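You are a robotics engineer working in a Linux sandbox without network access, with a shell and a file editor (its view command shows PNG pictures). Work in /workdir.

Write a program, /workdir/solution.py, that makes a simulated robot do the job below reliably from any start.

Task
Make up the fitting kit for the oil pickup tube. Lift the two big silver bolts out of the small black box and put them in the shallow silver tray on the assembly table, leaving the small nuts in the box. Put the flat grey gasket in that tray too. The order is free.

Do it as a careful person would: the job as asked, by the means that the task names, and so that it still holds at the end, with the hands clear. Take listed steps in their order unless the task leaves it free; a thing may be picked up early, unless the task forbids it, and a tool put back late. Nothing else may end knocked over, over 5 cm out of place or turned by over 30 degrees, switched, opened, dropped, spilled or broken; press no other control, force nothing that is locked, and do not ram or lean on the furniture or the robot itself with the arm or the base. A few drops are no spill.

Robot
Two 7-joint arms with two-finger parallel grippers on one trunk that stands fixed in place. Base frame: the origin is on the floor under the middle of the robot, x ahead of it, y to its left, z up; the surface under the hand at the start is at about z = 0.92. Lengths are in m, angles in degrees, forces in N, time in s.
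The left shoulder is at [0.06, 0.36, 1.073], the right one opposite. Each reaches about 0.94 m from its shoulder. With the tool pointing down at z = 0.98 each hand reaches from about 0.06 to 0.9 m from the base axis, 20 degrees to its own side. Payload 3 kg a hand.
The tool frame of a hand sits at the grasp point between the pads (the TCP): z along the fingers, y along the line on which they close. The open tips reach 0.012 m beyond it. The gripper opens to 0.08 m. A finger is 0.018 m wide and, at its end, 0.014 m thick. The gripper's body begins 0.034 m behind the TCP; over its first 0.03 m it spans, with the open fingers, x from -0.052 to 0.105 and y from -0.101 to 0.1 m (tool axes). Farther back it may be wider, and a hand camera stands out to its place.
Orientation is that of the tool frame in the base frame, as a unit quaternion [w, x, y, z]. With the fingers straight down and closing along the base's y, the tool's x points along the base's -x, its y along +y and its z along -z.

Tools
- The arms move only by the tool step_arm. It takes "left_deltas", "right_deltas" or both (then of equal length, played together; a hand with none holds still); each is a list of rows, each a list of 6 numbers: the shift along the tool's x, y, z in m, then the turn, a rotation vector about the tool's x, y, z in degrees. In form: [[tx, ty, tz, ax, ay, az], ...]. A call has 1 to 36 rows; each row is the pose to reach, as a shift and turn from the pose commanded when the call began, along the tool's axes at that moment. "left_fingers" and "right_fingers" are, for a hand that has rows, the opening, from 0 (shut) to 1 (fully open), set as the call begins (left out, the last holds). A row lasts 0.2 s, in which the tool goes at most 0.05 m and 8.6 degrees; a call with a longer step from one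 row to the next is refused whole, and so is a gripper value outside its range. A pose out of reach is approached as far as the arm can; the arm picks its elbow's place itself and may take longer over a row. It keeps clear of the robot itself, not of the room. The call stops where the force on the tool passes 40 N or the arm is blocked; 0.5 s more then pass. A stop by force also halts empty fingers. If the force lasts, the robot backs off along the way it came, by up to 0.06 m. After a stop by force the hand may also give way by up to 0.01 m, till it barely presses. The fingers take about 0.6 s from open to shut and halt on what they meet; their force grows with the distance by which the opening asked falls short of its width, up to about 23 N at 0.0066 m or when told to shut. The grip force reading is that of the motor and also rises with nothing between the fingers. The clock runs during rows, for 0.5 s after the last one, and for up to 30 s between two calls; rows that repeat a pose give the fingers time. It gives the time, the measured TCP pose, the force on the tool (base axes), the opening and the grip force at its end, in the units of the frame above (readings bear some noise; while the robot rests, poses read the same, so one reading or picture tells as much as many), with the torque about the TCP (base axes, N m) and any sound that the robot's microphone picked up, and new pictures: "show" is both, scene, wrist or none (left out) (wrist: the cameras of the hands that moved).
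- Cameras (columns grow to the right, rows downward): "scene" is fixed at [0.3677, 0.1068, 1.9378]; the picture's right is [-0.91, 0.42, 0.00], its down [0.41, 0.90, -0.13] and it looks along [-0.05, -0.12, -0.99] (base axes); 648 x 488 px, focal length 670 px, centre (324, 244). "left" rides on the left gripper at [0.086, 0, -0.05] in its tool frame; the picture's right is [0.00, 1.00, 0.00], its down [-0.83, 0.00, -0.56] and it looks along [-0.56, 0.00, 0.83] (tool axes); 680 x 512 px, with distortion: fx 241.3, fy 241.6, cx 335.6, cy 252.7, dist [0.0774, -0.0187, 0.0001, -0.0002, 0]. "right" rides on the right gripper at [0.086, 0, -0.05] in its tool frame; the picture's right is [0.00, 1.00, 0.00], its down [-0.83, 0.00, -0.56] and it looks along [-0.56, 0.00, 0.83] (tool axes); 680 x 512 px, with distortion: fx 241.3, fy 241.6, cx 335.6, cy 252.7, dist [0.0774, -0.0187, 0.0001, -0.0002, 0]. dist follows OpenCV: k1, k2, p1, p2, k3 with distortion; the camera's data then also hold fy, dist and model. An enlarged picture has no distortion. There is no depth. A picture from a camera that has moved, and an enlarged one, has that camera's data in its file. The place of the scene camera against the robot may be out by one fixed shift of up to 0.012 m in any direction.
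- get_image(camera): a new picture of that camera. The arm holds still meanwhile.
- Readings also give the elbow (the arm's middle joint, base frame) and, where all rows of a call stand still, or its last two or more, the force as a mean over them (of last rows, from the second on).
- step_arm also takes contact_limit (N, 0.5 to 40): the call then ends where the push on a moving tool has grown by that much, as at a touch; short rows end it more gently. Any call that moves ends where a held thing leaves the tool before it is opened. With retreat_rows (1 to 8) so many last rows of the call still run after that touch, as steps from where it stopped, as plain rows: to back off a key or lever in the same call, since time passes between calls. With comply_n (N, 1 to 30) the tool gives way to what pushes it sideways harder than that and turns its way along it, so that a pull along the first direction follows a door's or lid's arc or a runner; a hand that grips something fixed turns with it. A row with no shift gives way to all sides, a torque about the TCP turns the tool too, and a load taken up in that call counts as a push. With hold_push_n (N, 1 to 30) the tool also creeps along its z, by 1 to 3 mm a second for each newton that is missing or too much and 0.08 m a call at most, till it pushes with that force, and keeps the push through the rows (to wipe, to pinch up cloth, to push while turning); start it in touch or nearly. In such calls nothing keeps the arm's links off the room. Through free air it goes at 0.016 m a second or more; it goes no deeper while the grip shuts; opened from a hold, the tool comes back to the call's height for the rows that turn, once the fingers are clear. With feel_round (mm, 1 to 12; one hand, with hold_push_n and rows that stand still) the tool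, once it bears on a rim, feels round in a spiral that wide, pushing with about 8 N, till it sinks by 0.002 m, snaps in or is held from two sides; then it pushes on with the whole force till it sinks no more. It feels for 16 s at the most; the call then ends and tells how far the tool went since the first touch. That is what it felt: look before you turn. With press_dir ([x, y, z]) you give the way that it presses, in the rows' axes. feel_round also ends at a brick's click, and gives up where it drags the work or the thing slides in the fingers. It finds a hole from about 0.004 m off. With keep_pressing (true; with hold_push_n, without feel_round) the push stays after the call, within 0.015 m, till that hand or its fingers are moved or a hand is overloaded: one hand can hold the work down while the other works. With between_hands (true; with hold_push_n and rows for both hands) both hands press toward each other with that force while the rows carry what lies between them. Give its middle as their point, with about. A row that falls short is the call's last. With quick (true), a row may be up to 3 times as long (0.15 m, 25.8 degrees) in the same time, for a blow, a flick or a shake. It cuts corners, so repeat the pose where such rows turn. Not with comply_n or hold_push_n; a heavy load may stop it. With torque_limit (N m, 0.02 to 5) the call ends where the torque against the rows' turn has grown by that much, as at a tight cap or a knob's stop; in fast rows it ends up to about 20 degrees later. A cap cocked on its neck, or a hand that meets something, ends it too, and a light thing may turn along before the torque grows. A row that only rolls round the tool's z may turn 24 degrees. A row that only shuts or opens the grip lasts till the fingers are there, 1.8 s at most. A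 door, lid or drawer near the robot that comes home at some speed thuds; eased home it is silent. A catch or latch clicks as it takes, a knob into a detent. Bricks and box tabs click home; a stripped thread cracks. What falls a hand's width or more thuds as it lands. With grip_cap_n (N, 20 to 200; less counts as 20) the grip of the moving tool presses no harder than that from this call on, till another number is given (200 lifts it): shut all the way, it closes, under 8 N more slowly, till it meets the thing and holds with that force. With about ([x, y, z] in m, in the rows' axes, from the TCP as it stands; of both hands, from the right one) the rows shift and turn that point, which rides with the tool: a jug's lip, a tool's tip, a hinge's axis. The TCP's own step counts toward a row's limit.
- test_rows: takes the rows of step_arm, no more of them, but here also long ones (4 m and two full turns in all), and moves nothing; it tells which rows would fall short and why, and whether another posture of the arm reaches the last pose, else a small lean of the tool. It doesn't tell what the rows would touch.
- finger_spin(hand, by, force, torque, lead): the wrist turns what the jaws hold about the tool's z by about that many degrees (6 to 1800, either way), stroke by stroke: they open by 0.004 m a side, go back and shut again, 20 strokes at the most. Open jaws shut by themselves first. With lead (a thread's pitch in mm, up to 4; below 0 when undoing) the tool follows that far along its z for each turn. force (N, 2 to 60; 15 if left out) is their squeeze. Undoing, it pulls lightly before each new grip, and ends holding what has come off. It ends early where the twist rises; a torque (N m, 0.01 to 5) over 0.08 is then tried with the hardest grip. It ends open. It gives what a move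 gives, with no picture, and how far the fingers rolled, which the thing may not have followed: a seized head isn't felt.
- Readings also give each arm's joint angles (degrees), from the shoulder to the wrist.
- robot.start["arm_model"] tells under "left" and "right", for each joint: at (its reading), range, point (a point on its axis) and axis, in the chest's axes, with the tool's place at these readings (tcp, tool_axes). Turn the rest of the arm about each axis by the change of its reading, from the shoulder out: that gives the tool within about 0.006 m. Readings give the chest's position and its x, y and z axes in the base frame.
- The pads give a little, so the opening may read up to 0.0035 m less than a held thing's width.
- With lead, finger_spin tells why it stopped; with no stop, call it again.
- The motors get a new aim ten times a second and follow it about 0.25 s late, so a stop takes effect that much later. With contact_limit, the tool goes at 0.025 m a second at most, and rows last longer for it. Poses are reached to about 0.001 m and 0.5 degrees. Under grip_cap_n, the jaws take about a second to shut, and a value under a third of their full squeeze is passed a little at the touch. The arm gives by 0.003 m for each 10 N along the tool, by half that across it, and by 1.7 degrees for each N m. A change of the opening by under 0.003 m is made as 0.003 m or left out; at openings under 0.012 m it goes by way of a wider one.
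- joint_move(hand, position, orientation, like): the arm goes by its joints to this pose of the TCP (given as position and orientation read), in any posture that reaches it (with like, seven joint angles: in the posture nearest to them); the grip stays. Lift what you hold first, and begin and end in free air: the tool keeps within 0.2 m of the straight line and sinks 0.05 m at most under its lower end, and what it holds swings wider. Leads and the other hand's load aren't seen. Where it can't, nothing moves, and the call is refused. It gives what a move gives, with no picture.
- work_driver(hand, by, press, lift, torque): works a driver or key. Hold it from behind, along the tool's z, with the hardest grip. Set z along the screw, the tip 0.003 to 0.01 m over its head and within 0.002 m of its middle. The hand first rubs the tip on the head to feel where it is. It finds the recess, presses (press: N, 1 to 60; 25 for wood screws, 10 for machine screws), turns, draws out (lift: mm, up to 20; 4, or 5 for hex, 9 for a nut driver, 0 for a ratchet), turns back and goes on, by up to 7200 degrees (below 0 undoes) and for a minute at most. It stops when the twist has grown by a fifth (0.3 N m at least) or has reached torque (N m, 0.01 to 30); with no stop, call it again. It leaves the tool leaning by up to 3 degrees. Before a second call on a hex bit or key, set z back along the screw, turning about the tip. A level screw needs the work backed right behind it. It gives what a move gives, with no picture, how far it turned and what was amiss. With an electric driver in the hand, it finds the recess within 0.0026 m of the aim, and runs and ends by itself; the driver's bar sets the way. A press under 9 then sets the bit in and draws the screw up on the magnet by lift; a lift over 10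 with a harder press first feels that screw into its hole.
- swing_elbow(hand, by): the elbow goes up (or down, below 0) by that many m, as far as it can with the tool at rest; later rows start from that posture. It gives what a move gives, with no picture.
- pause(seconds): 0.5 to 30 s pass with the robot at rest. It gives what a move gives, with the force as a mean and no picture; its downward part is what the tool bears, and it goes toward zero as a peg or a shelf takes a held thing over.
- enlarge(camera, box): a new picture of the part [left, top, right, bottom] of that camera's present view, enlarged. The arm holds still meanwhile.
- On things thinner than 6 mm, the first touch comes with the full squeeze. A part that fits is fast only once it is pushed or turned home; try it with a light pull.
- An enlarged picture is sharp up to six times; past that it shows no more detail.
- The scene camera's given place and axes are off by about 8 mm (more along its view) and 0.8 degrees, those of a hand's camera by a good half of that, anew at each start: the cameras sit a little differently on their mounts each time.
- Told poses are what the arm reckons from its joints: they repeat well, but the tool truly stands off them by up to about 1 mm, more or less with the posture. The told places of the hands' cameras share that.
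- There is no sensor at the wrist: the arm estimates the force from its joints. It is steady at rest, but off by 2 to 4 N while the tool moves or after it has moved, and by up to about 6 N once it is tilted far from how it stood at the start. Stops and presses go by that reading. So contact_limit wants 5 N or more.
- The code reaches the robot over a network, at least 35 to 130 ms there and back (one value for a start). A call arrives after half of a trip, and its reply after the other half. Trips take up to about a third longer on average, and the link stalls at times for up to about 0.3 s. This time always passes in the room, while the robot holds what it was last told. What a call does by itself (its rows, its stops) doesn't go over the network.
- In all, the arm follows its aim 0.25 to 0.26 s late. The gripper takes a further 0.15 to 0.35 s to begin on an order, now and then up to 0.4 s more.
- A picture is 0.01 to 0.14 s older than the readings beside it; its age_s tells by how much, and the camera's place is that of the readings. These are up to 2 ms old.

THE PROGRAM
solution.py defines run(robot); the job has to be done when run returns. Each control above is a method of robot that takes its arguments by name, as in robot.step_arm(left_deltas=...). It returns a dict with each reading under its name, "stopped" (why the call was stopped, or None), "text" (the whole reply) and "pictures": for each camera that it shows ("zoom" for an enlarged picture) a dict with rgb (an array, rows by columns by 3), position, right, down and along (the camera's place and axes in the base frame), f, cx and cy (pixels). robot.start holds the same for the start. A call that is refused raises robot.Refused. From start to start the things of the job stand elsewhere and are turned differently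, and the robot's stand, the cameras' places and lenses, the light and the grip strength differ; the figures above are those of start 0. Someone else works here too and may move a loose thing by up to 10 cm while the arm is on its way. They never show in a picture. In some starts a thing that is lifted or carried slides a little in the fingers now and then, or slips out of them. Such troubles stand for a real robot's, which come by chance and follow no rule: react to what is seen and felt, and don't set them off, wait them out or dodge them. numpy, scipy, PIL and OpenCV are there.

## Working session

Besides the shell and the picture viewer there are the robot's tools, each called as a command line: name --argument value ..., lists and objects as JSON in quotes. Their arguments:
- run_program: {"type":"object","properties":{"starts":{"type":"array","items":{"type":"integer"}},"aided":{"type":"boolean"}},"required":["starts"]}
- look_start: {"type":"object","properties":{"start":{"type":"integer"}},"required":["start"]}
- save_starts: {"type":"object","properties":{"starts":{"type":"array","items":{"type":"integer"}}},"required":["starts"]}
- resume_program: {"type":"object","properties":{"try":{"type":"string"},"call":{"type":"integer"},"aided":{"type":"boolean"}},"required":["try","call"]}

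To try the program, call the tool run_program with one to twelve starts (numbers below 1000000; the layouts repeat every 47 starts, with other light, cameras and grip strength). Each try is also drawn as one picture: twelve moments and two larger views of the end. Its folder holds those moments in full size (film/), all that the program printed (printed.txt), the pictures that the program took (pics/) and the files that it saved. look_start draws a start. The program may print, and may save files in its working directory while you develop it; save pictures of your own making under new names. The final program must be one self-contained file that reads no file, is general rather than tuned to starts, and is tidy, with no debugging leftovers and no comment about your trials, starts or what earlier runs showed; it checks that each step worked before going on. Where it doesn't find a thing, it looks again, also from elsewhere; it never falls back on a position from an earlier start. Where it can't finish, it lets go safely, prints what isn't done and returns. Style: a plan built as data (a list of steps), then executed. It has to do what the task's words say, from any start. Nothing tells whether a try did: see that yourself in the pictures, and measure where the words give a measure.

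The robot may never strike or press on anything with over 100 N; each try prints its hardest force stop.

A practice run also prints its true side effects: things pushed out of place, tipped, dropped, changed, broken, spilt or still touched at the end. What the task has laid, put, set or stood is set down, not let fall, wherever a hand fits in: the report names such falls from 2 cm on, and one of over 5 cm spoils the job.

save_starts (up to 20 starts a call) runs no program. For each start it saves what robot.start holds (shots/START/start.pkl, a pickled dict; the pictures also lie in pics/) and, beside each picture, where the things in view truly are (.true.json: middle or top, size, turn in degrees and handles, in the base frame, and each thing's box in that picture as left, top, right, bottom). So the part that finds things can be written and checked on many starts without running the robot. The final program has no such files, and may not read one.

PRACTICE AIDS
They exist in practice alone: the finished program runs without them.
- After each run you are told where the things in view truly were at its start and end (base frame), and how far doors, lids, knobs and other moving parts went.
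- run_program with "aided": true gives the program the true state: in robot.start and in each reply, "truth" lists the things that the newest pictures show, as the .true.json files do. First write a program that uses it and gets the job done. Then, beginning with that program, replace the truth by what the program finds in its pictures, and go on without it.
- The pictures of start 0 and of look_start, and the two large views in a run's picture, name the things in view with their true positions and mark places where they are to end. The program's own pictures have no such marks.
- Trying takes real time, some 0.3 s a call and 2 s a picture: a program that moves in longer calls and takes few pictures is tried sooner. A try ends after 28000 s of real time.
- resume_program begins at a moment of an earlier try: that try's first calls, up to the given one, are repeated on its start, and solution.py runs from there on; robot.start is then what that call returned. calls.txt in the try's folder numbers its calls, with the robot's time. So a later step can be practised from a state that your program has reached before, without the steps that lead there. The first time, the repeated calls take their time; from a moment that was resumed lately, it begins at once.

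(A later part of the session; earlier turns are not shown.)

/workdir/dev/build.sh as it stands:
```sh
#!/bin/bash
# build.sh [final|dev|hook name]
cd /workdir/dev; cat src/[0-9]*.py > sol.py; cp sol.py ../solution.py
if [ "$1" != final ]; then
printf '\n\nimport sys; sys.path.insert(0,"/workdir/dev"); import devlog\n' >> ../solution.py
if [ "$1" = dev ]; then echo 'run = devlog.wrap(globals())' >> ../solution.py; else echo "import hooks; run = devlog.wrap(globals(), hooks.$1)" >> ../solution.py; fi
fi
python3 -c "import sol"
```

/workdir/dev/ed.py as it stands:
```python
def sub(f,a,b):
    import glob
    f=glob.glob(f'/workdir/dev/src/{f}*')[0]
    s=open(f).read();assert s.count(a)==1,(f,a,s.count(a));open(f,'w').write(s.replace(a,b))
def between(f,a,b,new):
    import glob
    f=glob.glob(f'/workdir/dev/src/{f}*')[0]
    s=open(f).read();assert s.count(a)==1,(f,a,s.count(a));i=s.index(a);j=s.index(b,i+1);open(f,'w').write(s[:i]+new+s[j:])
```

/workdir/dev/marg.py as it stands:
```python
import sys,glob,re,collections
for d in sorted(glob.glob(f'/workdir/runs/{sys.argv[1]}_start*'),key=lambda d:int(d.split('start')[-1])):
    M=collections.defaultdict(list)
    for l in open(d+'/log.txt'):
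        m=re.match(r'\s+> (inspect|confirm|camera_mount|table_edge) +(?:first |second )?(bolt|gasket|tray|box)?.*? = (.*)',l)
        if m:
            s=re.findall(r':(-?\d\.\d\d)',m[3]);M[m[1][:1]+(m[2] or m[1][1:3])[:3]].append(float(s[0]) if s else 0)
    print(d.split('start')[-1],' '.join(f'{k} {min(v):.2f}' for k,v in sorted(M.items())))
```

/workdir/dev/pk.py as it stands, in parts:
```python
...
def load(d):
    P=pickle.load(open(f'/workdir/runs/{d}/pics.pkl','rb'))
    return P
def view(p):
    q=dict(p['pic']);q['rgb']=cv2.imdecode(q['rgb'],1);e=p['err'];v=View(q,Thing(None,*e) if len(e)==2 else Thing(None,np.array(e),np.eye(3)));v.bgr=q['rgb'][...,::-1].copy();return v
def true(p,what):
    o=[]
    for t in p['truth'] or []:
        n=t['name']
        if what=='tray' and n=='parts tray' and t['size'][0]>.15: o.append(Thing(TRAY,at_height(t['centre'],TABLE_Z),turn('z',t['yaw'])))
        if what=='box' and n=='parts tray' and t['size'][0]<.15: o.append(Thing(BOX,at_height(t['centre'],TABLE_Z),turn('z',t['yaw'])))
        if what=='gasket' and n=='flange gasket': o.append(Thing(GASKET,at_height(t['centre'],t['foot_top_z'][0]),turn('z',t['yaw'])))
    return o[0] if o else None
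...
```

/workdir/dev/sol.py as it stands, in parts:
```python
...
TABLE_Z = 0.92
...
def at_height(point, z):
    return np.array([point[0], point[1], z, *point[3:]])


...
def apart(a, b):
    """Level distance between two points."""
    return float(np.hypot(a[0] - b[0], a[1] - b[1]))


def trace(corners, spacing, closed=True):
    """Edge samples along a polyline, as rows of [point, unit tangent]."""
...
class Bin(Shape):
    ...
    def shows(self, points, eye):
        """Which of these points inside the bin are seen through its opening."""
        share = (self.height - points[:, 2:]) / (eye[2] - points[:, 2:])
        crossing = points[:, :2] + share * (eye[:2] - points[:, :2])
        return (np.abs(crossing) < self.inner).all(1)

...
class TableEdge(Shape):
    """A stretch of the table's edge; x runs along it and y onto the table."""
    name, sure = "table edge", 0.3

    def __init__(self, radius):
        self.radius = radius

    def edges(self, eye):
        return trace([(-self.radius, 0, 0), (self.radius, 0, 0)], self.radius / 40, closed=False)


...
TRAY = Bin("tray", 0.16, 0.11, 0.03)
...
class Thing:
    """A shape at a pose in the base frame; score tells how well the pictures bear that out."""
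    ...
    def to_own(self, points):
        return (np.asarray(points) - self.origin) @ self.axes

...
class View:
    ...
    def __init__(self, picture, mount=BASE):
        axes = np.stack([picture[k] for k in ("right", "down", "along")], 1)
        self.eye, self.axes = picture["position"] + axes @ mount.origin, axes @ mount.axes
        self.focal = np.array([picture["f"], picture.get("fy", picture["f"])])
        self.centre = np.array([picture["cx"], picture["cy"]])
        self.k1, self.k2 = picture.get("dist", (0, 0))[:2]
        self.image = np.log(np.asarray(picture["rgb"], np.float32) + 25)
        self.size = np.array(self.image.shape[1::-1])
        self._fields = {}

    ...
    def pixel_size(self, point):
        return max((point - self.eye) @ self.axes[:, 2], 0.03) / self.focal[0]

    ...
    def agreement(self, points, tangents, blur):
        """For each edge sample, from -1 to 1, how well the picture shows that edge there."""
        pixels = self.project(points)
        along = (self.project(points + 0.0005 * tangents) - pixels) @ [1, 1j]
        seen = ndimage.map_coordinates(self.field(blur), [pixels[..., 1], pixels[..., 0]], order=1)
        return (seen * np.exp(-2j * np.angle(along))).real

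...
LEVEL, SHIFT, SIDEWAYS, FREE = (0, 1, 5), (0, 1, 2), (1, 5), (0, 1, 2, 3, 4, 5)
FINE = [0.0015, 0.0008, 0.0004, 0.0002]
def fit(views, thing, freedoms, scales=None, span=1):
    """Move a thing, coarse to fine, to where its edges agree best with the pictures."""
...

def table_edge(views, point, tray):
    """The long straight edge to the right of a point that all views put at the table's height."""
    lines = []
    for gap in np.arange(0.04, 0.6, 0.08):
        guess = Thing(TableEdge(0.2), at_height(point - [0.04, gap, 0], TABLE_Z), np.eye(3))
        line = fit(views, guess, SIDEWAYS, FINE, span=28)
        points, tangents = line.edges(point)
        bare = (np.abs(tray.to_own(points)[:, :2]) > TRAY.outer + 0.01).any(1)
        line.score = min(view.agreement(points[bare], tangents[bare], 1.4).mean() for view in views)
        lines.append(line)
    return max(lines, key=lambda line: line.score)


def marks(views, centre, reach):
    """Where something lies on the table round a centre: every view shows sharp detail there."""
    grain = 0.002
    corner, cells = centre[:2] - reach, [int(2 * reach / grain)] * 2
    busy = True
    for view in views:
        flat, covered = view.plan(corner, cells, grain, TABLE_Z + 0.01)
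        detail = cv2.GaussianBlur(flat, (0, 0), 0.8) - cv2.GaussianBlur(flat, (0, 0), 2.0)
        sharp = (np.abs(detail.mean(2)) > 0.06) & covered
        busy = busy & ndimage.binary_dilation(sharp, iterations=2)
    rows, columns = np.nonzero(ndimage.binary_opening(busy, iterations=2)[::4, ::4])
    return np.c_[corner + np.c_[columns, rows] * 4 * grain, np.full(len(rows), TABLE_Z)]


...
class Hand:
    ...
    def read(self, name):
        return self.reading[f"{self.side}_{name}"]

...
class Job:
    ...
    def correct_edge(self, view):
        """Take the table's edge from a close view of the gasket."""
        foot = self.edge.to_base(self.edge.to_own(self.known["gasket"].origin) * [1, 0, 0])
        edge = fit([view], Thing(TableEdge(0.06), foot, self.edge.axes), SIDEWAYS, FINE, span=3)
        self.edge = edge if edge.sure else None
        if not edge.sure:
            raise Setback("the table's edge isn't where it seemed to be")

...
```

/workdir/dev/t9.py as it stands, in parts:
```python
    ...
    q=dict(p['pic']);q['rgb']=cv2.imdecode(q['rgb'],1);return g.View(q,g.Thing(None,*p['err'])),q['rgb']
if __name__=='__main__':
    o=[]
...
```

View /workdir/dev/m.png

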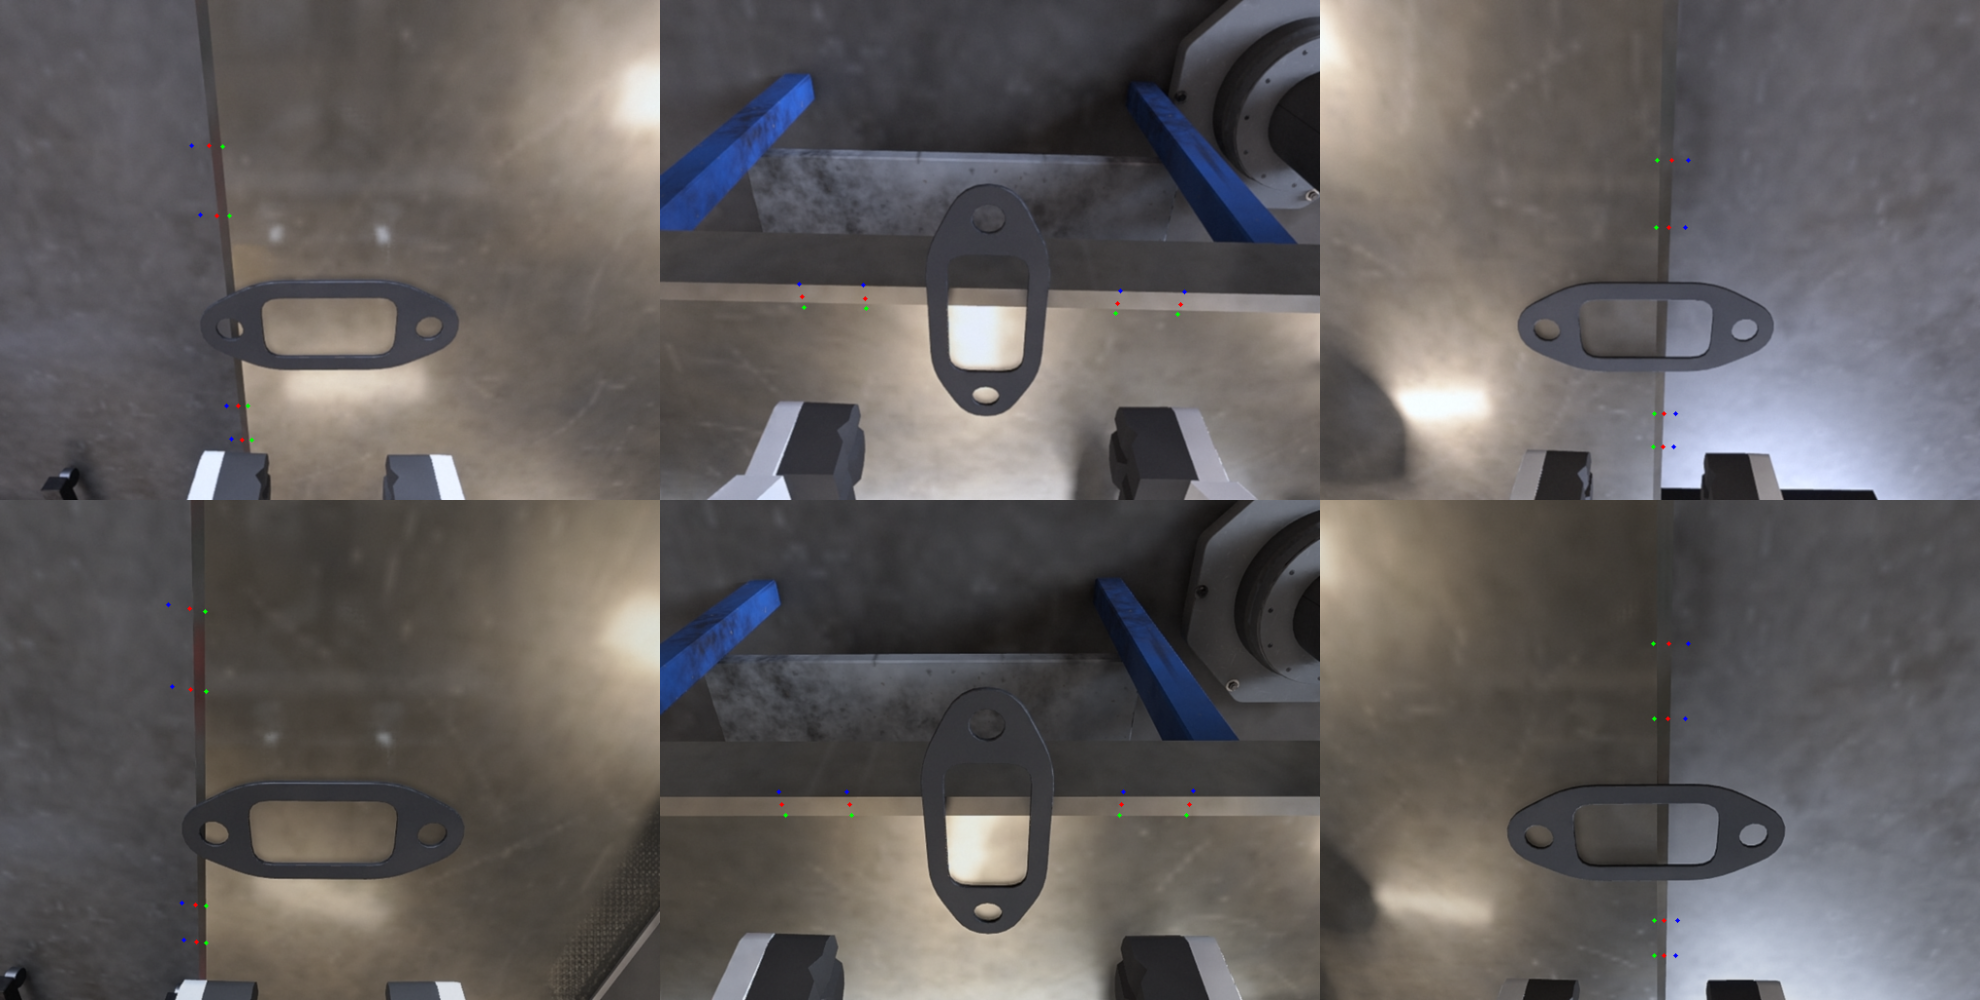

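```bash
cd /workdir/dev; cat > t10.py <<'E'
from pk import *
import os,re
from multiprocessing import Pool
class Two(Shape):
    name,sure='e',.3
    def __init__(s,r,b=.0045): s.radius=r;s.b=b
    def edges(s,eye):
        return np.vstack([trace([(-s.radius,-d,-d),(s.radius,-d,-d)],s.radius/40,closed=False) for d in(0,s.b)])
def job(d):
    try: P=load(d)
    except Exception: return []
    bx=[true(p,'box') for p in P if p.get('truth')];bx=[b for b in bx if b]
    if not bx: return []
    ey=bx[0].origin[1]-.241;out=[]
    for i,p in enumerate(P):
        if 'pic' not in p or p['camera']=='scene' or len(p['err'])!=2: continue
        G=true(p,'gasket')
        if not G or abs(G.origin[2]-.92)>.003 or G.origin[1]-ey>.055: continue
        if abs(p['pic']['position'][2]-1.045)>.004: continue
        v=view(p)
        if v.pixel_size(G.origin)>.00045 or apart(v.eye,G.origin)>.13: continue
        gf=fit([v],G,LEVEL,span=3);ge=gf.origin[1]-G.origin[1]
        if gf.score<.35: continue
        r=[]
        for off in(-.004,0,.004):
            foot=np.array([G.origin[0],ey+off,.92])
            a=fit([v],Thing(TableEdge(.06),foot,np.eye(3)),SIDEWAYS,FINE,span=3)
            b=fit([v],Thing(Two(.06),foot,np.eye(3)),SIDEWAYS,FINE[2:],span=16)
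            r.append((a.origin[1]-ey,b.origin[1]-ey,b.score))
        pts,tg=b.edges(v.eye);ag=v.agreement(pts,tg,1.1).reshape(2,-1).mean(1)
        bs=[fit([v],replace(b,shape=Two(.06,w)),SIDEWAYS,FINE[3:],span=4).score for w in(.0035,.004,.0045,.005,.0055)]
        out.append((d,i,v.eye[1]-ey,ge,np.array(r),ag,bs))
    return out
if __name__=='__main__':
    D=sorted(d for d in os.listdir('/workdir/runs') if os.path.exists(f'/workdir/runs/{d}/pics.pkl'))
    with Pool(4) as p: R=sum(p.map(job,D),[])
    pickle.dump(R,open('/tmp/R.pkl','wb'))
    print(len(R),'views',len({r[0].split('start')[1] for r in R}),'starts')
    A=np.array([r[4] for r in R]);ge=np.array([r[3] for r in R])[:,None]
    for k,n in((0,'one'),(1,'two')):
        e=(A[:,:,k]-ge)*1000;print(n,'rel err pct',np.percentile(e,[0,1,5,50,95,99,100]).round(1),'abs',np.percentile(A[:,:,k]*1000,[0,5,50,95,100]).round(1))
    print('score',np.percentile(A[:,:,2],[0,1,5,50]).round(2),'bevel',np.mean([r[6] for r in R],0).round(3))
    for r in R:
        if np.abs(r[4][:,1]-r[3]).max()>.0018 or r[5].min()<.12: print(r[0],r[1],round(r[2],3),round(r[3]*1000,1),(r[4][:,1]*1000).round(1),r[5].round(2))
E
nproc; time python3 t10.py 2>&1 | tail -40
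```

```text
2
72 views 16 starts
one rel err pct [-8.9 -8.6 -7.2 -0.2  0.6  1.1  7.9] abs [-8.9 -7.  -0.4  0.4  7.2]
two rel err pct [-1.2 -1.1 -0.4  0.   0.7  1.2  1.3] abs [-1.6 -1.  -0.2  1.   1.2]
score [0.34 0.36 0.46 0.59] bevel [0.611 0.644 0.591 0.499 0.427]
real	0m16.395s
user	0m29.120s
sys	0m2.286s
```

```bash
cd /workdir/dev; python3 - <<'E'
from ed import *
sub('10','''    """A stretch of the table's edge; x runs along it and y onto the table."""
    name, sure = "table edge", 0.3
''','''    """A stretch of the table's edge; x runs along the top of its bevel and y onto the table."""
    name, sure, bevel = "table edge", 0.28, 0.004
''')
sub('10','''        return trace([(-self.radius, 0, 0), (self.radius, 0, 0)], self.radius / 40, closed=False)
''','''        top = trace([(-self.radius, 0, 0), (self.radius, 0, 0)], self.radius / 40, closed=False)
        return np.vstack([top, top - [0, self.bevel, self.bevel, 0, 0, 0]])
''')
sub('40','''        edge = fit([view], Thing(TableEdge(0.06), foot, self.edge.axes), SIDEWAYS, FINE, span=3)
''','''        guess = Thing(TableEdge(0.06), foot, self.edge.axes)
        edge = fit([view], guess, SIDEWAYS, FINE[2:], span=20)
''')
E
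./build.sh final
sed -i 's/for off in(-.004,0,.004)/for off in(-.007,0,.007)/; s/b=fit(\[v\],Thing(Two(.06),foot,np.eye(3)),SIDEWAYS,FINE\[2:\],span=16)/b=fit([v],Thing(TableEdge(.06),foot,np.eye(3)),SIDEWAYS,FINE[2:],span=20)/' t10.py; python3 t10.py | grep -v ^one
cat > t11.py <<'E'
from pk import *
import os,re,time
for d in sorted(os.listdir('/workdir/runs')):
    if not os.path.exists(f'/workdir/runs/{d}/log.txt') or d<'018': continue
    m=re.search(r'table_edge +\[pic(\d+) pic(\d+)\] \[([^\]]*)\].*= \[[^,]*,([^,]*),.*:(\d\.\d+)',open(f'/workdir/runs/{d}/log.txt').read())
    if not m: continue
    P=load(d);bx=[b for b in(true(p,'box') for p in P) if b];tr=[b for b in(true(p,'tray') for p in P[:int(m[1])+1]) if b]
    if not bx: continue
    ey=bx[0].origin[1]-.241;t=time.time()
    e=table_edge([view(P[int(m[i])]) for i in(1,2)],np.array(m[3].split(),float),tr[-1])
    print(d,'old %.1f:%s new %.1f:%.2f yaw %.1f %.1fs'%((float(m[4])-ey)*1000,m[5],(e.origin[1]-ey)*1000,e.score,e.yaw,time.time()-t))
E
python3 t11.py
```

```text
72 views 16 starts
two rel err pct [-1.8 -1.6 -0.7 -0.2  0.6  1.2  1.3] abs [-1.8 -1.4 -0.2  0.8  1.2]
score [0.39 0.4  0.47 0.67] bevel [0.611 0.644 0.591 0.497 0.427]
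018_start27 old -1.4:0.61 new -1.1:0.56 yaw -0.4 5.1s
018_start28 old -0.9:0.86 new -0.4:0.61 yaw 0.6 7.2s
020_start12 old 1.3:0.63 new 1.3:0.46 yaw 0.2 6.6s
020_start25 old 0.4:0.47 new 0.8:0.37 yaw 0.2 6.4s
020_start27 old -1.9:0.64 new -1.6:0.56 yaw -0.3 4.8s
020_start28 old -0.5:0.87 new -0.0:0.62 yaw 0.6 6.4s
021_start0 old -1.1:0.85 new -1.1:0.58 yaw -0.2 6.8s
021_start2 old 1.3:0.78 new 1.9:0.63 yaw 0.5 8.6s
022_start0 old -1.0:0.85 new -1.1:0.56 yaw -0.2 7.0s
022_start2 old 1.6:0.80 new 2.2:0.65 yaw 0.5 6.0s
023_start18 old 2.1:0.52 new 2.2:0.48 yaw 0.2 6.4s
023_start19 old -0.2:0.60 new -0.0:0.44 yaw -0.2 5.9s
023_start25 old 0.2:0.45 new 0.4:0.35 yaw 0.1 6.4s
023_start26 old 0.2:0.38 new 0.7:0.36 yaw -0.2 6.2s
023_start31 old -3.6:0.49 new -3.3:0.54 yaw -0.4 4.1s
023_start35 old 2.4:0.34 new 3.2:0.39 yaw 0.1 3.7s
023_start4 old 0.2:0.55 new 0.3:0.39 yaw 0.4 5.7s
023_start8 old 0.0:0.68 new 0.5:0.52 yaw 0.1 8.5s
024_start18 old 2.0:0.61 new 2.7:0.49 yaw 0.4 6.6s
024_start22 old -0.4:0.61 new 0.2:0.45 yaw 0.4 6.7s
024_start25 old 0.1:0.50 new 0.4:0.35 yaw 0.1 6.8s
024_start26 old 0.4:0.48 new 0.7:0.36 yaw -0.1 6.8s
025_start18 old 2.3:0.61 new 2.8:0.49 yaw 0.3 5.4s
025_start25 old 0.4:0.47 new 0.6:0.32 yaw 0.1 5.5s
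026_start18 old 2.2:0.58 new 2.7:0.49 yaw 0.3 5.9s
026_start25 old 0.1:0.51 new 0.4:0.36 yaw 0.1 5.8s
029_start174480 old -2.1:0.82 new -2.0:0.56 yaw -0.2 5.6s
029_start383672 old 0.9:0.79 new 0.9:0.60 yaw -0.0 7.0s
```

```bash
cd /workdir/dev; python3 - <<'E'
from ed import *
between('20','def table_edge','def marks','''def table_edge(views, point, tray):
    """The long straight edge to the right of a point that all views put at the table's height."""
    lines = []
    for gap in np.arange(0.04, 0.6, 0.08):
        guess = Thing(TableEdge(0.2), at_height(point - [0.04, gap, 0], TABLE_Z), np.eye(3))
        line = fit(views, guess, SIDEWAYS, FINE, span=28)
        points, tangents = np.reshape(line.edges(point), (2, 2, -1, 3))
        bare = (np.abs(tray.to_own(points[0])[:, :2]) > TRAY.outer + 0.01).any(1)
        # From afar, it is enough that the top or the foot of the bevel shows.
        line.score = min(view.agreement(points, tangents, 1.4)[:, bare].mean(1).max()
                         for view in views)
        lines.append(line)
    return max(lines, key=lambda line: line.score)


''')
sub('10','"table edge", 0.28, 0.004','"table edge", 0.3, 0.004')
E
./build.sh final
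cat > t11.py <<'E'
from pk import *
import sol,os,re,time,builtins
seen=set();L=[]
def mx(*a,**k):
    if len(a)==1 and isinstance(a[0],list) and isinstance(a[0][0],Thing): L[:]=a[0]
    return builtins.max(*a,**k)
sol.max=mx
for d in sorted(os.listdir('/workdir/runs'),reverse=True):
    if not os.path.exists(f'/workdir/runs/{d}/log.txt') or d<'018': continue
    m=re.search(r'table_edge +\[pic(\d+) pic(\d+)\] \[([^\]]*)\].*= \[[^,]*,([^,]*),.*:(\d\.\d+)',open(f'/workdir/runs/{d}/log.txt').read())
    if not m or (d[4:] in seen and d!='025_start25'): continue
    seen.add(d[4:])
    P=load(d);bx=[b for b in(true(p,'box') for p in P) if b];tr=[b for b in(true(p,'tray') for p in P[:int(m[1])+1]) if b]
    ey=bx[0].origin[1]-.241
    e=table_edge([view(P[int(m[i])]) for i in(1,2)],np.array(m[3].split(),float),tr[-1])
    print(d,'old %.1f:%s new %.1f:%.2f false %.2f'%((float(m[4])-ey)*1000,m[5],(e.origin[1]-ey)*1000,e.score,max(l.score for l in L if abs(l.origin[1]-ey)>.007)))
E
python3 t11.py
```

```text
029_start383672 old 0.9:0.79 new 0.9:0.79 false 0.10
029_start174480 old -2.1:0.82 new -2.0:0.81 false 0.10
026_start25 old 0.1:0.51 new 0.4:0.48 false 0.15
026_start18 old 2.2:0.58 new 2.7:0.59 false 0.15
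025_start25 old 0.4:0.47 new 0.6:0.45 false 0.15
024_start26 old 0.4:0.48 new 0.7:0.47 false 0.16
024_start22 old -0.4:0.61 new 1.2:0.65 false 0.14
023_start8 old 0.0:0.68 new 0.5:0.68 false 0.12
023_start4 old 0.2:0.55 new 0.2:0.53 false 0.16
023_start35 old 2.4:0.34 new 3.2:0.66 false 0.21
023_start31 old -3.6:0.49 new -3.3:0.58 false 0.00
023_start19 old -0.2:0.60 new -0.0:0.59 false 0.13
022_start2 old 1.6:0.80 new 2.1:0.71 false 0.15
022_start0 old -1.0:0.85 new -1.1:0.83 false 0.11
020_start28 old -0.5:0.87 new -0.0:0.78 false 0.12
020_start27 old -1.9:0.64 new -1.6:0.74 false 0.10
020_start12 old 1.3:0.63 new 1.3:0.64 false 0.15
```

```bash
cd /workdir/dev; ./build.sh dev
```

```text
(no output)
```

run_program --starts '[174480,383672,586534,837562,157193,884049,384158,20332,333918,628750,430599,280576]' --aided true

```text
start 174480: the program ran to its end; ended at 187 s after 106 calls; force stops 0; side effects: none; picture: runs/030_start174480/film.png
truly, at the start (base frame, m): flange bolt middle [0.365, 0.02, 0.947], turned -90.0 degrees; parts tray middle [0.517, 0.198, 0.935], turned -95.0 degrees; flange bolt middle [0.315, 0.08, 0.947], turned -90.0 degrees; flange gasket middle [0.571, -0.127, 0.921], turned -21.0 degrees; nut middle [0.305, 0.015, 0.928], turned -90.0 degrees; nut middle [0.375, 0.085, 0.928], turned -90.0 degrees; nut middle [0.34, 0.05, 0.928], turned -90.0 degrees; dead blow mallet middle [0.734, 0.483, 0.951], turned -89.0 degrees; sponge middle [0.535, 0.55, 0.936]; seal bag middle [0.681, 0.144, 0.923], turned -90.0 degrees; oil pickup tube middle [0.795, -0.023, 0.938], turned -90.0 degrees; lid middle [0.935, 0.343, 1.118], turned -115.0 degrees; empty plastic bag middle [0.656, 0.062, 0.925], its own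 corners [[0.611, 0.108, 0.938], [0.587, 0.08, 0.923], [0.696, 0.006, 0.92], [0.725, 0.044, 0.922]], 71% lying open; piston middle [0.62, 0.67, 0.972], turned -70.0 degrees; long flange bolt middle [0.878, -0.099, 0.945], turned -56.0 degrees; long flange bolt middle [0.879, -0.083, 0.945], turned -67.0 degrees
truly, at the end (base frame, m): flange bolt middle [0.54, 0.154, 0.947], turned -135.0 degrees; parts tray middle [0.519, 0.197, 0.935], turned -95.0 degrees; flange bolt middle [0.499, 0.239, 0.947], turned -57.0 degrees; flange gasket middle [0.526, 0.21, 0.925], turned -126.0 degrees; nut middle [0.305, 0.015, 0.928], turned -90.0 degrees; nut middle [0.375, 0.085, 0.928], turned -90.0 degrees; nut middle [0.34, 0.05, 0.928], turned -90.0 degrees; sponge middle [0.535, 0.55, 0.936]; piston middle [0.62, 0.67, 0.972], turned -70.0 degrees; tappet middle [0.607, 0.76, 0.947], turned -90.0 degrees
The gasket and both bolts are in the tray.

start 383672: the program ran to its end; ended at 177 s after 106 calls; force stops 0; side effects: none; picture: runs/030_start383672/film.png
truly, at the start (base frame, m): flange bolt middle [0.465, 0.02, 0.947], turned -90.0 degrees; parts tray middle [0.61, 0.03, 0.935], turned 0.0 degrees; flange bolt middle [0.415, 0.08, 0.947], turned -90.0 degrees; flange gasket middle [0.598, -0.094, 0.921], turned -82.0 degrees; nut middle [0.405, 0.015, 0.928], turned -90.0 degrees; nut middle [0.475, 0.085, 0.928], turned -90.0 degrees; nut middle [0.44, 0.05, 0.928], turned -90.0 degrees; parts tray middle [0.44, 0.05, 0.947], turned -90.0 degrees; seal bag middle [0.781, 0.144, 0.923], turned -90.0 degrees; empty plastic bag middle [0.755, 0.062, 0.925], its own corners [[0.71, 0.11, 0.938], [0.689, 0.081, 0.924], [0.796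, 0.005, 0.92], [0.826, 0.045, 0.922]], 74% lying open; sponge middle [0.635, 0.55, 0.936]; dead blow mallet middle [0.834, 0.483, 0.951], turned -89.0 degrees; oil pickup tube middle [0.895, -0.023, 0.938], turned -90.0 degrees
truly, at the end (base frame, m): flange bolt middle [0.661, 0.054, 0.947], turned -89.0 degrees; parts tray middle [0.61, 0.029, 0.935], turned 0.0 degrees; flange bolt middle [0.661, 0.005, 0.947], turned -95.0 degrees; flange gasket middle [0.611, 0.027, 0.925], turned 1.0 degrees; nut middle [0.405, 0.015, 0.928], turned -90.0 degrees; nut middle [0.475, 0.085, 0.928], turned -90.0 degrees; nut middle [0.44, 0.05, 0.928], turned -90.0 degrees; sponge middle [0.635, 0.55, 0.936]
The gasket and both bolts are in the tray.

start 586534: the program ran to its end; ended at 178 s after 106 calls; force stops 0; side effects: none; picture: runs/030_start586534/film.png
truly, at the start (base frame, m): flange bolt middle [0.465, -0.03, 0.947], turned -90.0 degrees; parts tray middle [0.608, 0.064, 0.935], turned -77.0 degrees; flange bolt middle [0.415, 0.03, 0.947], turned -90.0 degrees; flange gasket middle [0.768, -0.148, 0.921], turned 118.0 degrees; nut middle [0.405, -0.035, 0.928], turned -90.0 degrees; nut middle [0.475, 0.035, 0.928], turned -90.0 degrees; nut middle [0.44, 0.0, 0.928], turned -90.0 degrees; sponge middle [0.635, 0.5, 0.936]; dead blow mallet middle [0.834, 0.433, 0.951], turned -89.0 degrees; parts tray middle [0.44, 0.0, 0.947], turned -90.0 degrees; seal bag middle [0.781, 0.094, 0.923], turned -90.0 degrees; empty plastic bag middle [0.756, 0.012, 0.925], its own corners [[0.711, 0.058, 0.938], [0.687, 0.03, 0.923], [0.796, -0.044, 0.92], [0.825, -0.006, 0.922]], 71% lying open; oil pickup tube middle [0.895, -0.073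, 0.938], turned -90.0 degrees; piston middle [0.72, 0.62, 0.972], turned -70.0 degrees; long flange bolt middle [0.978, -0.149, 0.945], turned -56.0 degrees; long flange bolt middle [0.979, -0.133, 0.945], turned -67.0 degrees
truly, at the end (base frame, m): flange bolt middle [0.624, 0.108, 0.947], turned -138.0 degrees; parts tray middle [0.607, 0.063, 0.935], turned -77.0 degrees; flange bolt middle [0.603, 0.011, 0.947], turned -48.0 degrees; flange gasket middle [0.601, 0.061, 0.925], turned 133.0 degrees; nut middle [0.405, -0.035, 0.928], turned -90.0 degrees; nut middle [0.475, 0.035, 0.928], turned -90.0 degrees; nut middle [0.44, 0.0, 0.928], turned -90.0 degrees; sponge middle [0.635, 0.5, 0.936]; piston middle [0.72, 0.62, 0.972], turned -70.0 degrees
The gasket and both bolts are in the tray.

start 837562: the program ran to its end; ended at 179 s after 106 calls; force stops 0; side effects: none; picture: runs/030_start837562/film.png
truly, at the start (base frame, m): flange bolt middle [0.365, -0.03, 0.947], turned -90.0 degrees; parts tray middle [0.51, 0.193, 0.935], turned 47.0 degrees; flange bolt middle [0.315, 0.03, 0.947], turned -90.0 degrees; flange gasket middle [0.653, -0.135, 0.921], turned 39.0 degrees; nut middle [0.305, -0.035, 0.928], turned -90.0 degrees; nut middle [0.34, 0.0, 0.928], turned -90.0 degrees; dead blow mallet middle [0.734, 0.433, 0.951], turned -89.0 degrees; seal bag middle [0.681, 0.094, 0.923], turned -90.0 degrees; sponge middle [0.535, 0.5, 0.936]; empty plastic bag middle [0.656, 0.012, 0.925], its own corners [[0.611, 0.058, 0.938], [0.587, 0.03, 0.923], [0.696, -0.044, 0.92], [0.725, -0.006, 0.922]], 71% lying open; parts tray middle [0.34, 0.0, 0.947], turned -90.0 degrees; oil pickup tube middle [0.795,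 -0.073, 0.938], turned -90.0 degrees; lid middle [0.935, 0.293, 1.118], turned -115.0 degrees; piston middle [0.62, 0.62, 0.972], turned -70.0 degrees; water bottle middle [0.935, 0.293, 1.021], turned -115.0 degrees; long flange bolt middle [0.878, -0.149, 0.945], turned -56.0 degrees
truly, at the end (base frame, m): flange bolt middle [0.493, 0.154, 0.947], turned -81.0 degrees; parts tray middle [0.51, 0.193, 0.935], turned 47.0 degrees; flange bolt middle [0.521, 0.169, 0.947], turned -84.0 degrees; flange gasket middle [0.51, 0.206, 0.925], turned -164.0 degrees; nut middle [0.305, -0.035, 0.928], turned -90.0 degrees; nut middle [0.34, 0.0, 0.928], turned -90.0 degrees; sponge middle [0.535, 0.5, 0.936]; piston middle [0.62, 0.62, 0.972], turned -70.0 degrees
The gasket and both bolts are in the tray.

start 157193: the program ran to its end; ended at 161 s after 97 calls; force stops 0; side effects: none; picture: runs/030_start157193/film.png
truly, at the start (base frame, m): flange bolt middle [0.415, -0.03, 0.947], turned -90.0 degrees; parts tray middle [0.603, -0.155, 0.935], turned -42.0 degrees; flange bolt middle [0.365, 0.03, 0.947], turned -90.0 degrees; flange gasket middle [0.741, -0.206, 0.921], turned -96.0 degrees; nut middle [0.355, -0.035, 0.928], turned -90.0 degrees; nut middle [0.425, 0.035, 0.928], turned -90.0 degrees; nut middle [0.39, 0.0, 0.928], turned -90.0 degrees; seal bag middle [0.731, 0.094, 0.923], turned -90.0 degrees; parts tray middle [0.39, 0.0, 0.947], turned -90.0 degrees; empty plastic bag middle [0.706, 0.012, 0.925], its own corners [[0.661, 0.058, 0.938], [0.637, 0.03, 0.923], [0.746, -0.044, 0.92], [0.775, -0.006, 0.922]], 71% lying open; dead blow mallet middle [0.784, 0.433, 0.951], turned -89.0 degrees
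truly, at the end (base frame, m): flange bolt middle [0.654, -0.169, 0.947], turned -88.0 degrees; parts tray middle [0.603, -0.155, 0.935], turned -43.0 degrees; flange bolt middle [0.622, -0.206, 0.947], turned -93.0 degrees; flange gasket middle [0.604, -0.154, 0.925], turned -44.0 degrees; nut middle [0.355, -0.035, 0.928], turned -90.0 degrees; nut middle [0.425, 0.035, 0.928], turned -90.0 degrees; nut middle [0.39, 0.0, 0.928], turned -90.0 degrees; sponge middle [0.585, 0.5, 0.936]; piston middle [0.67, 0.62, 0.972], turned -70.0 degrees
The gasket and both bolts are in the tray.

start 884049: the program ran to its end; ended at 178 s after 106 calls; force stops 0; side effects: none; picture: runs/030_start884049/film.png
truly, at the start (base frame, m): flange bolt middle [0.465, -0.03, 0.947], turned -90.0 degrees; parts tray middle [0.642, -0.173, 0.935], turned 100.0 degrees; flange bolt middle [0.415, 0.03, 0.947], turned -90.0 degrees; flange gasket middle [0.806, -0.167, 0.921], turned -114.0 degrees; nut middle [0.405, -0.035, 0.928], turned -90.0 degrees; nut middle [0.475, 0.035, 0.928], turned -90.0 degrees; nut middle [0.44, 0.0, 0.928], turned -90.0 degrees; parts tray middle [0.44, 0.0, 0.947], turned -90.0 degrees; seal bag middle [0.781, 0.094, 0.923], turned -90.0 degrees; empty plastic bag middle [0.756, 0.012, 0.925], its own corners [[0.711, 0.058, 0.938], [0.687, 0.03, 0.923], [0.796, -0.044, 0.92], [0.825, -0.006, 0.922]], 71% lying open
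truly, at the end (base frame, m): flange bolt middle [0.672, -0.218, 0.947], turned -97.0 degrees; parts tray middle [0.641, -0.173, 0.935], turned 100.0 degrees; flange bolt middle [0.625, -0.227, 0.947], turned -20.0 degrees; flange gasket middle [0.641, -0.174, 0.925], turned -78.0 degrees; nut middle [0.405, -0.035, 0.928], turned -90.0 degrees; nut middle [0.475, 0.035, 0.928], turned -90.0 degrees; nut middle [0.44, 0.0, 0.928], turned -90.0 degrees; sponge middle [0.635, 0.5, 0.936]; fuel injector middle [0.625, 0.73, 0.995], turned -90.0 degrees; piston middle [0.72, 0.62, 0.972], turned -70.0 degrees
The gasket and both bolts are in the tray.

start 384158: the program ran to its end; ended at 171 s after 97 calls; force stops 0; side effects: none; picture: runs/030_start384158/film.png
truly, at the start (base frame, m): flange bolt middle [0.415, -0.08, 0.947], turned -90.0 degrees; parts tray middle [0.462, -0.225, 0.935], turned 134.0 degrees; flange bolt middle [0.365, -0.02, 0.947], turned -90.0 degrees; flange gasket middle [0.627, -0.25, 0.921], turned -94.0 degrees; nut middle [0.355, -0.085, 0.928], turned -90.0 degrees; nut middle [0.425, -0.015, 0.928], turned -90.0 degrees; nut middle [0.39, -0.05, 0.928], turned -90.0 degrees; empty plastic bag middle [0.706, -0.038, 0.925], its own corners [[0.661, 0.008, 0.938], [0.637, -0.02, 0.923], [0.746, -0.094, 0.92], [0.775, -0.056, 0.922]], 71% lying open; parts tray middle [0.39, -0.05, 0.947], turned -90.0 degrees; seal bag middle [0.731, 0.044, 0.923], turned -90.0 degrees; oil pickup tube middle [0.845, -0.123, 0.938], turned -90.0 degrees
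truly, at the end (base frame, m): flange bolt middle [0.513, -0.244, 0.947], turned -96.0 degrees; parts tray middle [0.462, -0.225, 0.935], turned 134.0 degrees; flange bolt middle [0.478, -0.278, 0.947], turned -107.0 degrees; flange gasket middle [0.462, -0.226, 0.925], turned -47.0 degrees; nut middle [0.355, -0.085, 0.928], turned -90.0 degrees; nut middle [0.425, -0.015, 0.928], turned -90.0 degrees; nut middle [0.39, -0.05, 0.928], turned -90.0 degrees; sponge middle [0.585, 0.45, 0.936]; piston middle [0.67, 0.57, 0.972], turned -70.0 degrees
The gasket and both bolts are in the tray.

start 20332: the program ran to its end; ended at 199 s after 109 calls; force stops 0; side effects: none; picture: runs/030_start20332/film.png
truly, at the start (base frame, m): flange bolt middle [0.465, -0.03, 0.947], turned -90.0 degrees; parts tray middle [0.608, 0.192, 0.935], turned 44.0 degrees; flange bolt middle [0.415, 0.03, 0.947], turned -90.0 degrees; flange gasket middle [0.696, -0.201, 0.921], turned -179.0 degrees; nut middle [0.405, -0.035, 0.928], turned -90.0 degrees; nut middle [0.475, 0.035, 0.928], turned -90.0 degrees; nut middle [0.44, 0.0, 0.928], turned -90.0 degrees; parts tray middle [0.44, 0.0, 0.947], turned -90.0 degrees; seal bag middle [0.781, 0.094, 0.923], turned -90.0 degrees; sponge middle [0.635, 0.5, 0.936]; empty plastic bag middle [0.756, 0.012, 0.925], its own corners [[0.711, 0.058, 0.938], [0.687, 0.03, 0.923], [0.796, -0.044, 0.92], [0.825, -0.006, 0.922]], 71% lying open; dead blow mallet middle [0.834, 0.433, 0.951], turned -89.0 degrees
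truly, at the end (base frame, m): flange bolt middle [0.653, 0.203, 0.947], turned -76.0 degrees; parts tray middle [0.608, 0.192, 0.935], turned 44.0 degrees; flange bolt middle [0.56, 0.168, 0.947], turned -31.0 degrees; flange gasket middle [0.603, 0.197, 0.925], turned 74.0 degrees; nut middle [0.405, -0.035, 0.928], turned -90.0 degrees; nut middle [0.475, 0.035, 0.928], turned -90.0 degrees; nut middle [0.44, 0.0, 0.928], turned -90.0 degrees; sponge middle [0.635, 0.5, 0.936]; piston middle [0.72, 0.62, 0.972], turned -70.0 degrees
The gasket and both bolts are in the tray.

start 333918: the program ran to its end; ended at 183 s after 110 calls; force stops 0; side effects: none; picture: runs/030_start333918/film.png
truly, at the start (base frame, m): flange bolt middle [0.465, -0.03, 0.947], turned -90.0 degrees; parts tray middle [0.598, -0.12, 0.935], turned -66.0 degrees; flange bolt middle [0.415, 0.03, 0.947], turned -90.0 degrees; flange gasket middle [0.754, -0.181, 0.921], turned -61.0 degrees; nut middle [0.405, -0.035, 0.928], turned -90.0 degrees; nut middle [0.475, 0.035, 0.928], turned -90.0 degrees; nut middle [0.44, 0.0, 0.928], turned -90.0 degrees; seal bag middle [0.781, 0.094, 0.923], turned -90.0 degrees; empty plastic bag middle [0.756, 0.012, 0.925], its own corners [[0.711, 0.058, 0.938], [0.687, 0.03, 0.923], [0.796, -0.044, 0.92], [0.825, -0.006, 0.922]], 71% lying open; parts tray middle [0.44, 0.0, 0.947], turned -90.0 degrees; dead blow mallet middle [0.834, 0.433, 0.951], turned -89.0 degrees; sponge middle [0.635, 0.5, 0.936]; lid middle [1.035, 0.293, 1.118], turned -115.0 degrees
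truly, at the end (base frame, m): flange bolt middle [0.598, -0.176, 0.947], turned -66.0 degrees; parts tray middle [0.599, -0.12, 0.935], turned -66.0 degrees; flange bolt middle [0.639, -0.154, 0.947], turned -65.0 degrees; flange gasket middle [0.598, -0.119, 0.925], turned -66.0 degrees; nut middle [0.475, 0.035, 0.928], turned -90.0 degrees; sponge middle [0.635, 0.5, 0.936]; piston middle [0.72, 0.62, 0.972], turned -70.0 degrees
The gasket and both bolts are in the tray.

start 628750: the program ran to its end; ended at 190 s after 107 calls; force stops 0; side effects: none; picture: runs/030_start628750/film.png
truly, at the start (base frame, m): flange bolt middle [0.465, 0.02, 0.947], turned -90.0 degrees; parts tray middle [0.544, -0.141, 0.935], turned -170.0 degrees; flange bolt middle [0.415, 0.08, 0.947], turned -90.0 degrees; flange gasket middle [0.656, 0.013, 0.921], turned -79.0 degrees; nut middle [0.405, 0.015, 0.928], turned -90.0 degrees; nut middle [0.475, 0.085, 0.928], turned -90.0 degrees; nut middle [0.44, 0.05, 0.928], turned -90.0 degrees; parts tray middle [0.44, 0.05, 0.947], turned -90.0 degrees; empty plastic bag middle [0.756, 0.062, 0.925], its own corners [[0.711, 0.108, 0.938], [0.687, 0.08, 0.923], [0.796, 0.006, 0.92], [0.825, 0.044, 0.922]], 71% lying open; seal bag middle [0.781, 0.144, 0.923], turned -90.0 degrees
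truly, at the end (base frame, m): flange bolt middle [0.598, -0.16, 0.947], turned -91.0 degrees; parts tray middle [0.545, -0.143, 0.935], turned -170.0 degrees; flange bolt middle [0.495, -0.176, 0.947], turned -64.0 degrees; flange gasket middle [0.545, -0.144, 0.925], turned 11.0 degrees; nut middle [0.405, 0.015, 0.928], turned -90.0 degrees; nut middle [0.475, 0.085, 0.928], turned -90.0 degrees; nut middle [0.44, 0.05, 0.928], turned -90.0 degrees; sponge middle [0.635, 0.55, 0.936]
The gasket and both bolts are in the tray.

start 430599: the program ran to its end; ended at 181 s after 107 calls; force stops 0; side effects: none; picture: runs/030_start430599/film.png
truly, at the start (base frame, m): flange bolt middle [0.415, -0.03, 0.947], turned -90.0 degrees; parts tray middle [0.535, -0.033, 0.935], turned -92.0 degrees; flange bolt middle [0.365, 0.03, 0.947], turned -90.0 degrees; flange gasket middle [0.692, -0.101, 0.921], turned 63.0 degrees; nut middle [0.355, -0.035, 0.928], turned -90.0 degrees; nut middle [0.425, 0.035, 0.928], turned -90.0 degrees; nut middle [0.39, 0.0, 0.928], turned -90.0 degrees; seal bag middle [0.731, 0.094, 0.923], turned -90.0 degrees; dead blow mallet middle [0.784, 0.433, 0.951], turned -89.0 degrees; empty plastic bag middle [0.706, 0.012, 0.925], its own corners [[0.661, 0.058, 0.938], [0.637, 0.03, 0.923], [0.746, -0.044, 0.92], [0.775, -0.006, 0.922]], 71% lying open; lid middle [0.985, 0.293, 1.118], turned -115.0 degrees; oil pickup tube middle [0.845, -0.073, 0.938], turned -90.0 degrees; sponge middle [0.585, 0.5, 0.936]; long flange bolt middle [0.928, -0.149, 0.945], turned -56.0 degrees; parts tray middle [0.39, 0.0, 0.947], turned -90.0 degrees; long flange bolt middle [0.929, -0.133, 0.945], turned -67.0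 degrees
truly, at the end (base frame, m): flange bolt middle [0.537, 0.016, 0.947], turned -41.0 degrees; parts tray middle [0.534, -0.034, 0.935], turned -92.0 degrees; flange bolt middle [0.559, -0.015, 0.947], turned -62.0 degrees; flange gasket middle [0.526, -0.051, 0.925], turned 118.0 degrees; nut middle [0.355, -0.035, 0.928], turned -90.0 degrees; nut middle [0.425, 0.035, 0.928], turned -90.0 degrees; nut middle [0.39, 0.0, 0.928], turned -90.0 degrees; sponge middle [0.585, 0.5, 0.936]; piston middle [0.67, 0.62, 0.972], turned -70.0 degrees
The gasket and both bolts are in the tray.

start 280576: the program ran to its end; ended at 180 s after 101 calls; force stops 0; side effects: none; picture: runs/030_start280576/film.png
truly, at the start (base frame, m): flange bolt middle [0.415, -0.03, 0.947], turned -90.0 degrees; parts tray middle [0.548, -0.108, 0.935], turned -82.0 degrees; flange bolt middle [0.365, 0.03, 0.947], turned -90.0 degrees; flange gasket middle [0.723, -0.194, 0.921], turned 83.0 degrees; nut middle [0.355, -0.035, 0.928], turned -90.0 degrees; nut middle [0.39, 0.0, 0.928], turned -90.0 degrees; seal bag middle [0.731, 0.094, 0.923], turned -90.0 degrees; empty plastic bag middle [0.706, 0.012, 0.925], its own corners [[0.661, 0.058, 0.938], [0.637, 0.03, 0.923], [0.746, -0.044, 0.92], [0.775, -0.006, 0.922]], 71% lying open; parts tray middle [0.39, 0.0, 0.947], turned -90.0 degrees; oil pickup tube middle [0.845, -0.073, 0.938], turned -90.0 degrees; dead blow mallet middle [0.784, 0.433, 0.951], turned -89.0 degrees; lid middle [0.985, 0.293, 1.118], turned -115.0 degrees
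truly, at the end (base frame, m): flange bolt middle [0.566, -0.065, 0.947], turned -136.0 degrees; parts tray middle [0.549, -0.107, 0.935], turned -82.0 degrees; flange bolt middle [0.54, -0.158, 0.947], turned -97.0 degrees; flange gasket middle [0.541, -0.108, 0.925], turned 128.0 degrees; nut middle [0.39, 0.0, 0.928], turned -90.0 degrees; sponge middle [0.585, 0.5, 0.936]; piston middle [0.67, 0.62, 0.972], turned -70.0 degrees
The gasket and both bolts are in the tray.
```

```bash
cd /workdir/dev; ./build.sh final; python3 marg.py 030; cat > perch.py <<'E'
import sys,glob,re
for d in sorted(glob.glob(f'/workdir/runs/{sys.argv[1]}_start*')):
    s=open(d+'/log.txt').read();by=float(re.search(r'X\[[^,]*,([^,]*)',s)[1])
    print(d.split('start')[-1],'slides',s.count('sliding_stance'),[(round((float(y)-by+.241)*1000),t) for y,t in re.findall(r'overhang_stance.*?G\[[^,]*,([^,]*),[^/]*/[^/]*/(\d+)',s,re.S)],'maxF',max(sum(float(x)**2 for x in f.split(','))**.5 for f in re.findall(r' F \[([^\]]*)\]',s)).__round__())
E
python3 perch.py 030
```

```text
20332 cam 0.64 cbol 0.51 cgas 0.67 ctra 0.35 ibol 0.50 ibox 0.46 igas 0.69 itra 0.42 tab 0.83
157193 cam 0.63 cbol 0.54 cgas 0.60 ctra 0.26 ibol 0.45 ibox 0.45 igas 0.65 itra 0.51 tab 0.32
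174480 cam 0.63 cbol 0.51 cgas 0.71 ctra 0.37 ibol 0.46 ibox 0.52 igas 0.68 itra 0.53 tab 0.78
280576 cam 0.56 cbol 0.47 cgas 0.67 ctra 0.39 ibol 0.39 ibox 0.50 igas 0.73 itra 0.52 tab 0.62
333918 cam 0.65 cbol 0.55 cgas 0.64 ctra 0.32 ibol 0.50 ibox 0.42 igas 0.71 itra 0.48 tab 0.69
383672 cam 0.62 cbol 0.52 cgas 0.64 ctra 0.32 ibol 0.43 ibox 0.47 igas 0.59 itra 0.45 tab 0.78
384158 cam 0.64 cbol 0.52 cgas 0.68 ctra 0.29 ibol 0.45 ibox 0.48 igas 0.58 itra 0.45 tab 0.72
430599 cam 0.63 cbol 0.54 cgas 0.66 ctra 0.36 ibol 0.43 ibox 0.46 igas 0.69 itra 0.45 tab 0.75
586534 cam 0.64 cbol 0.46 cgas 0.68 ctra 0.37 ibol 0.47 ibox 0.50 igas 0.73 itra 0.46 tab 0.59
628750 cam 0.62 cbol 0.55 cgas 0.67 ctra 0.35 ibol 0.49 ibox 0.45 igas 0.65 itra 0.44 tab 0.63
837562 cam 0.61 cbol 0.45 cgas 0.70 ctra 0.39 ibol 0.47 ibox 0.44 igas 0.77 itra 0.49 tab 0.60
884049 cam 0.64 cbol 0.53 cgas 0.59 ctra 0.35 ibol 0.46 ibox 0.46 igas 0.81 itra 0.45 tab 0.41
157193 slides 1 [(5, '1')] maxF 14
174480 slides 2 [(4, '1')] maxF 17
20332 slides 2 [(4, '0')] maxF 16
280576 slides 1 [(4, '0')] maxF 15
333918 slides 2 [(5, '1')] maxF 15
383672 slides 2 [(5, '0')] maxF 15
384158 slides 1 [(4, '1')] maxF 14
430599 slides 2 [(4, '0')] maxF 16
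586534 slides 2 [(5, '0')] maxF 13
628750 slides 2 [(3, '1')] maxF 14
837562 slides 2 [(3, '0')] maxF 17
884049 slides 2 [(3, '1')] maxF 14
```

```bash
cd /workdir; cmp solution.py dev/sol.py && echo final-build; grep -nE "devlog|hooks|DEV|open\(" solution.py; awk 'length>100' solution.py; grep -n "print(" solution.py; cp solution.py dev/solution_031.py; md5sum solution.py
```

```text
final-build
689:def footprint(load, pose):
844:                       tree.query(footprint(load[::3], pose))[0].min() / 2)
1213:        blocked = [pose for pose in way if tall.query(footprint(load, pose))[0].min() < 0.018]
1273:        print("The gasket and both bolts are in the tray.")
1302:            print(f"{step.title}: {setback}")
1310:            print(f"Not done: {step.title}")
aa012946ae259c9d284939df8a99663c  solution.py
```

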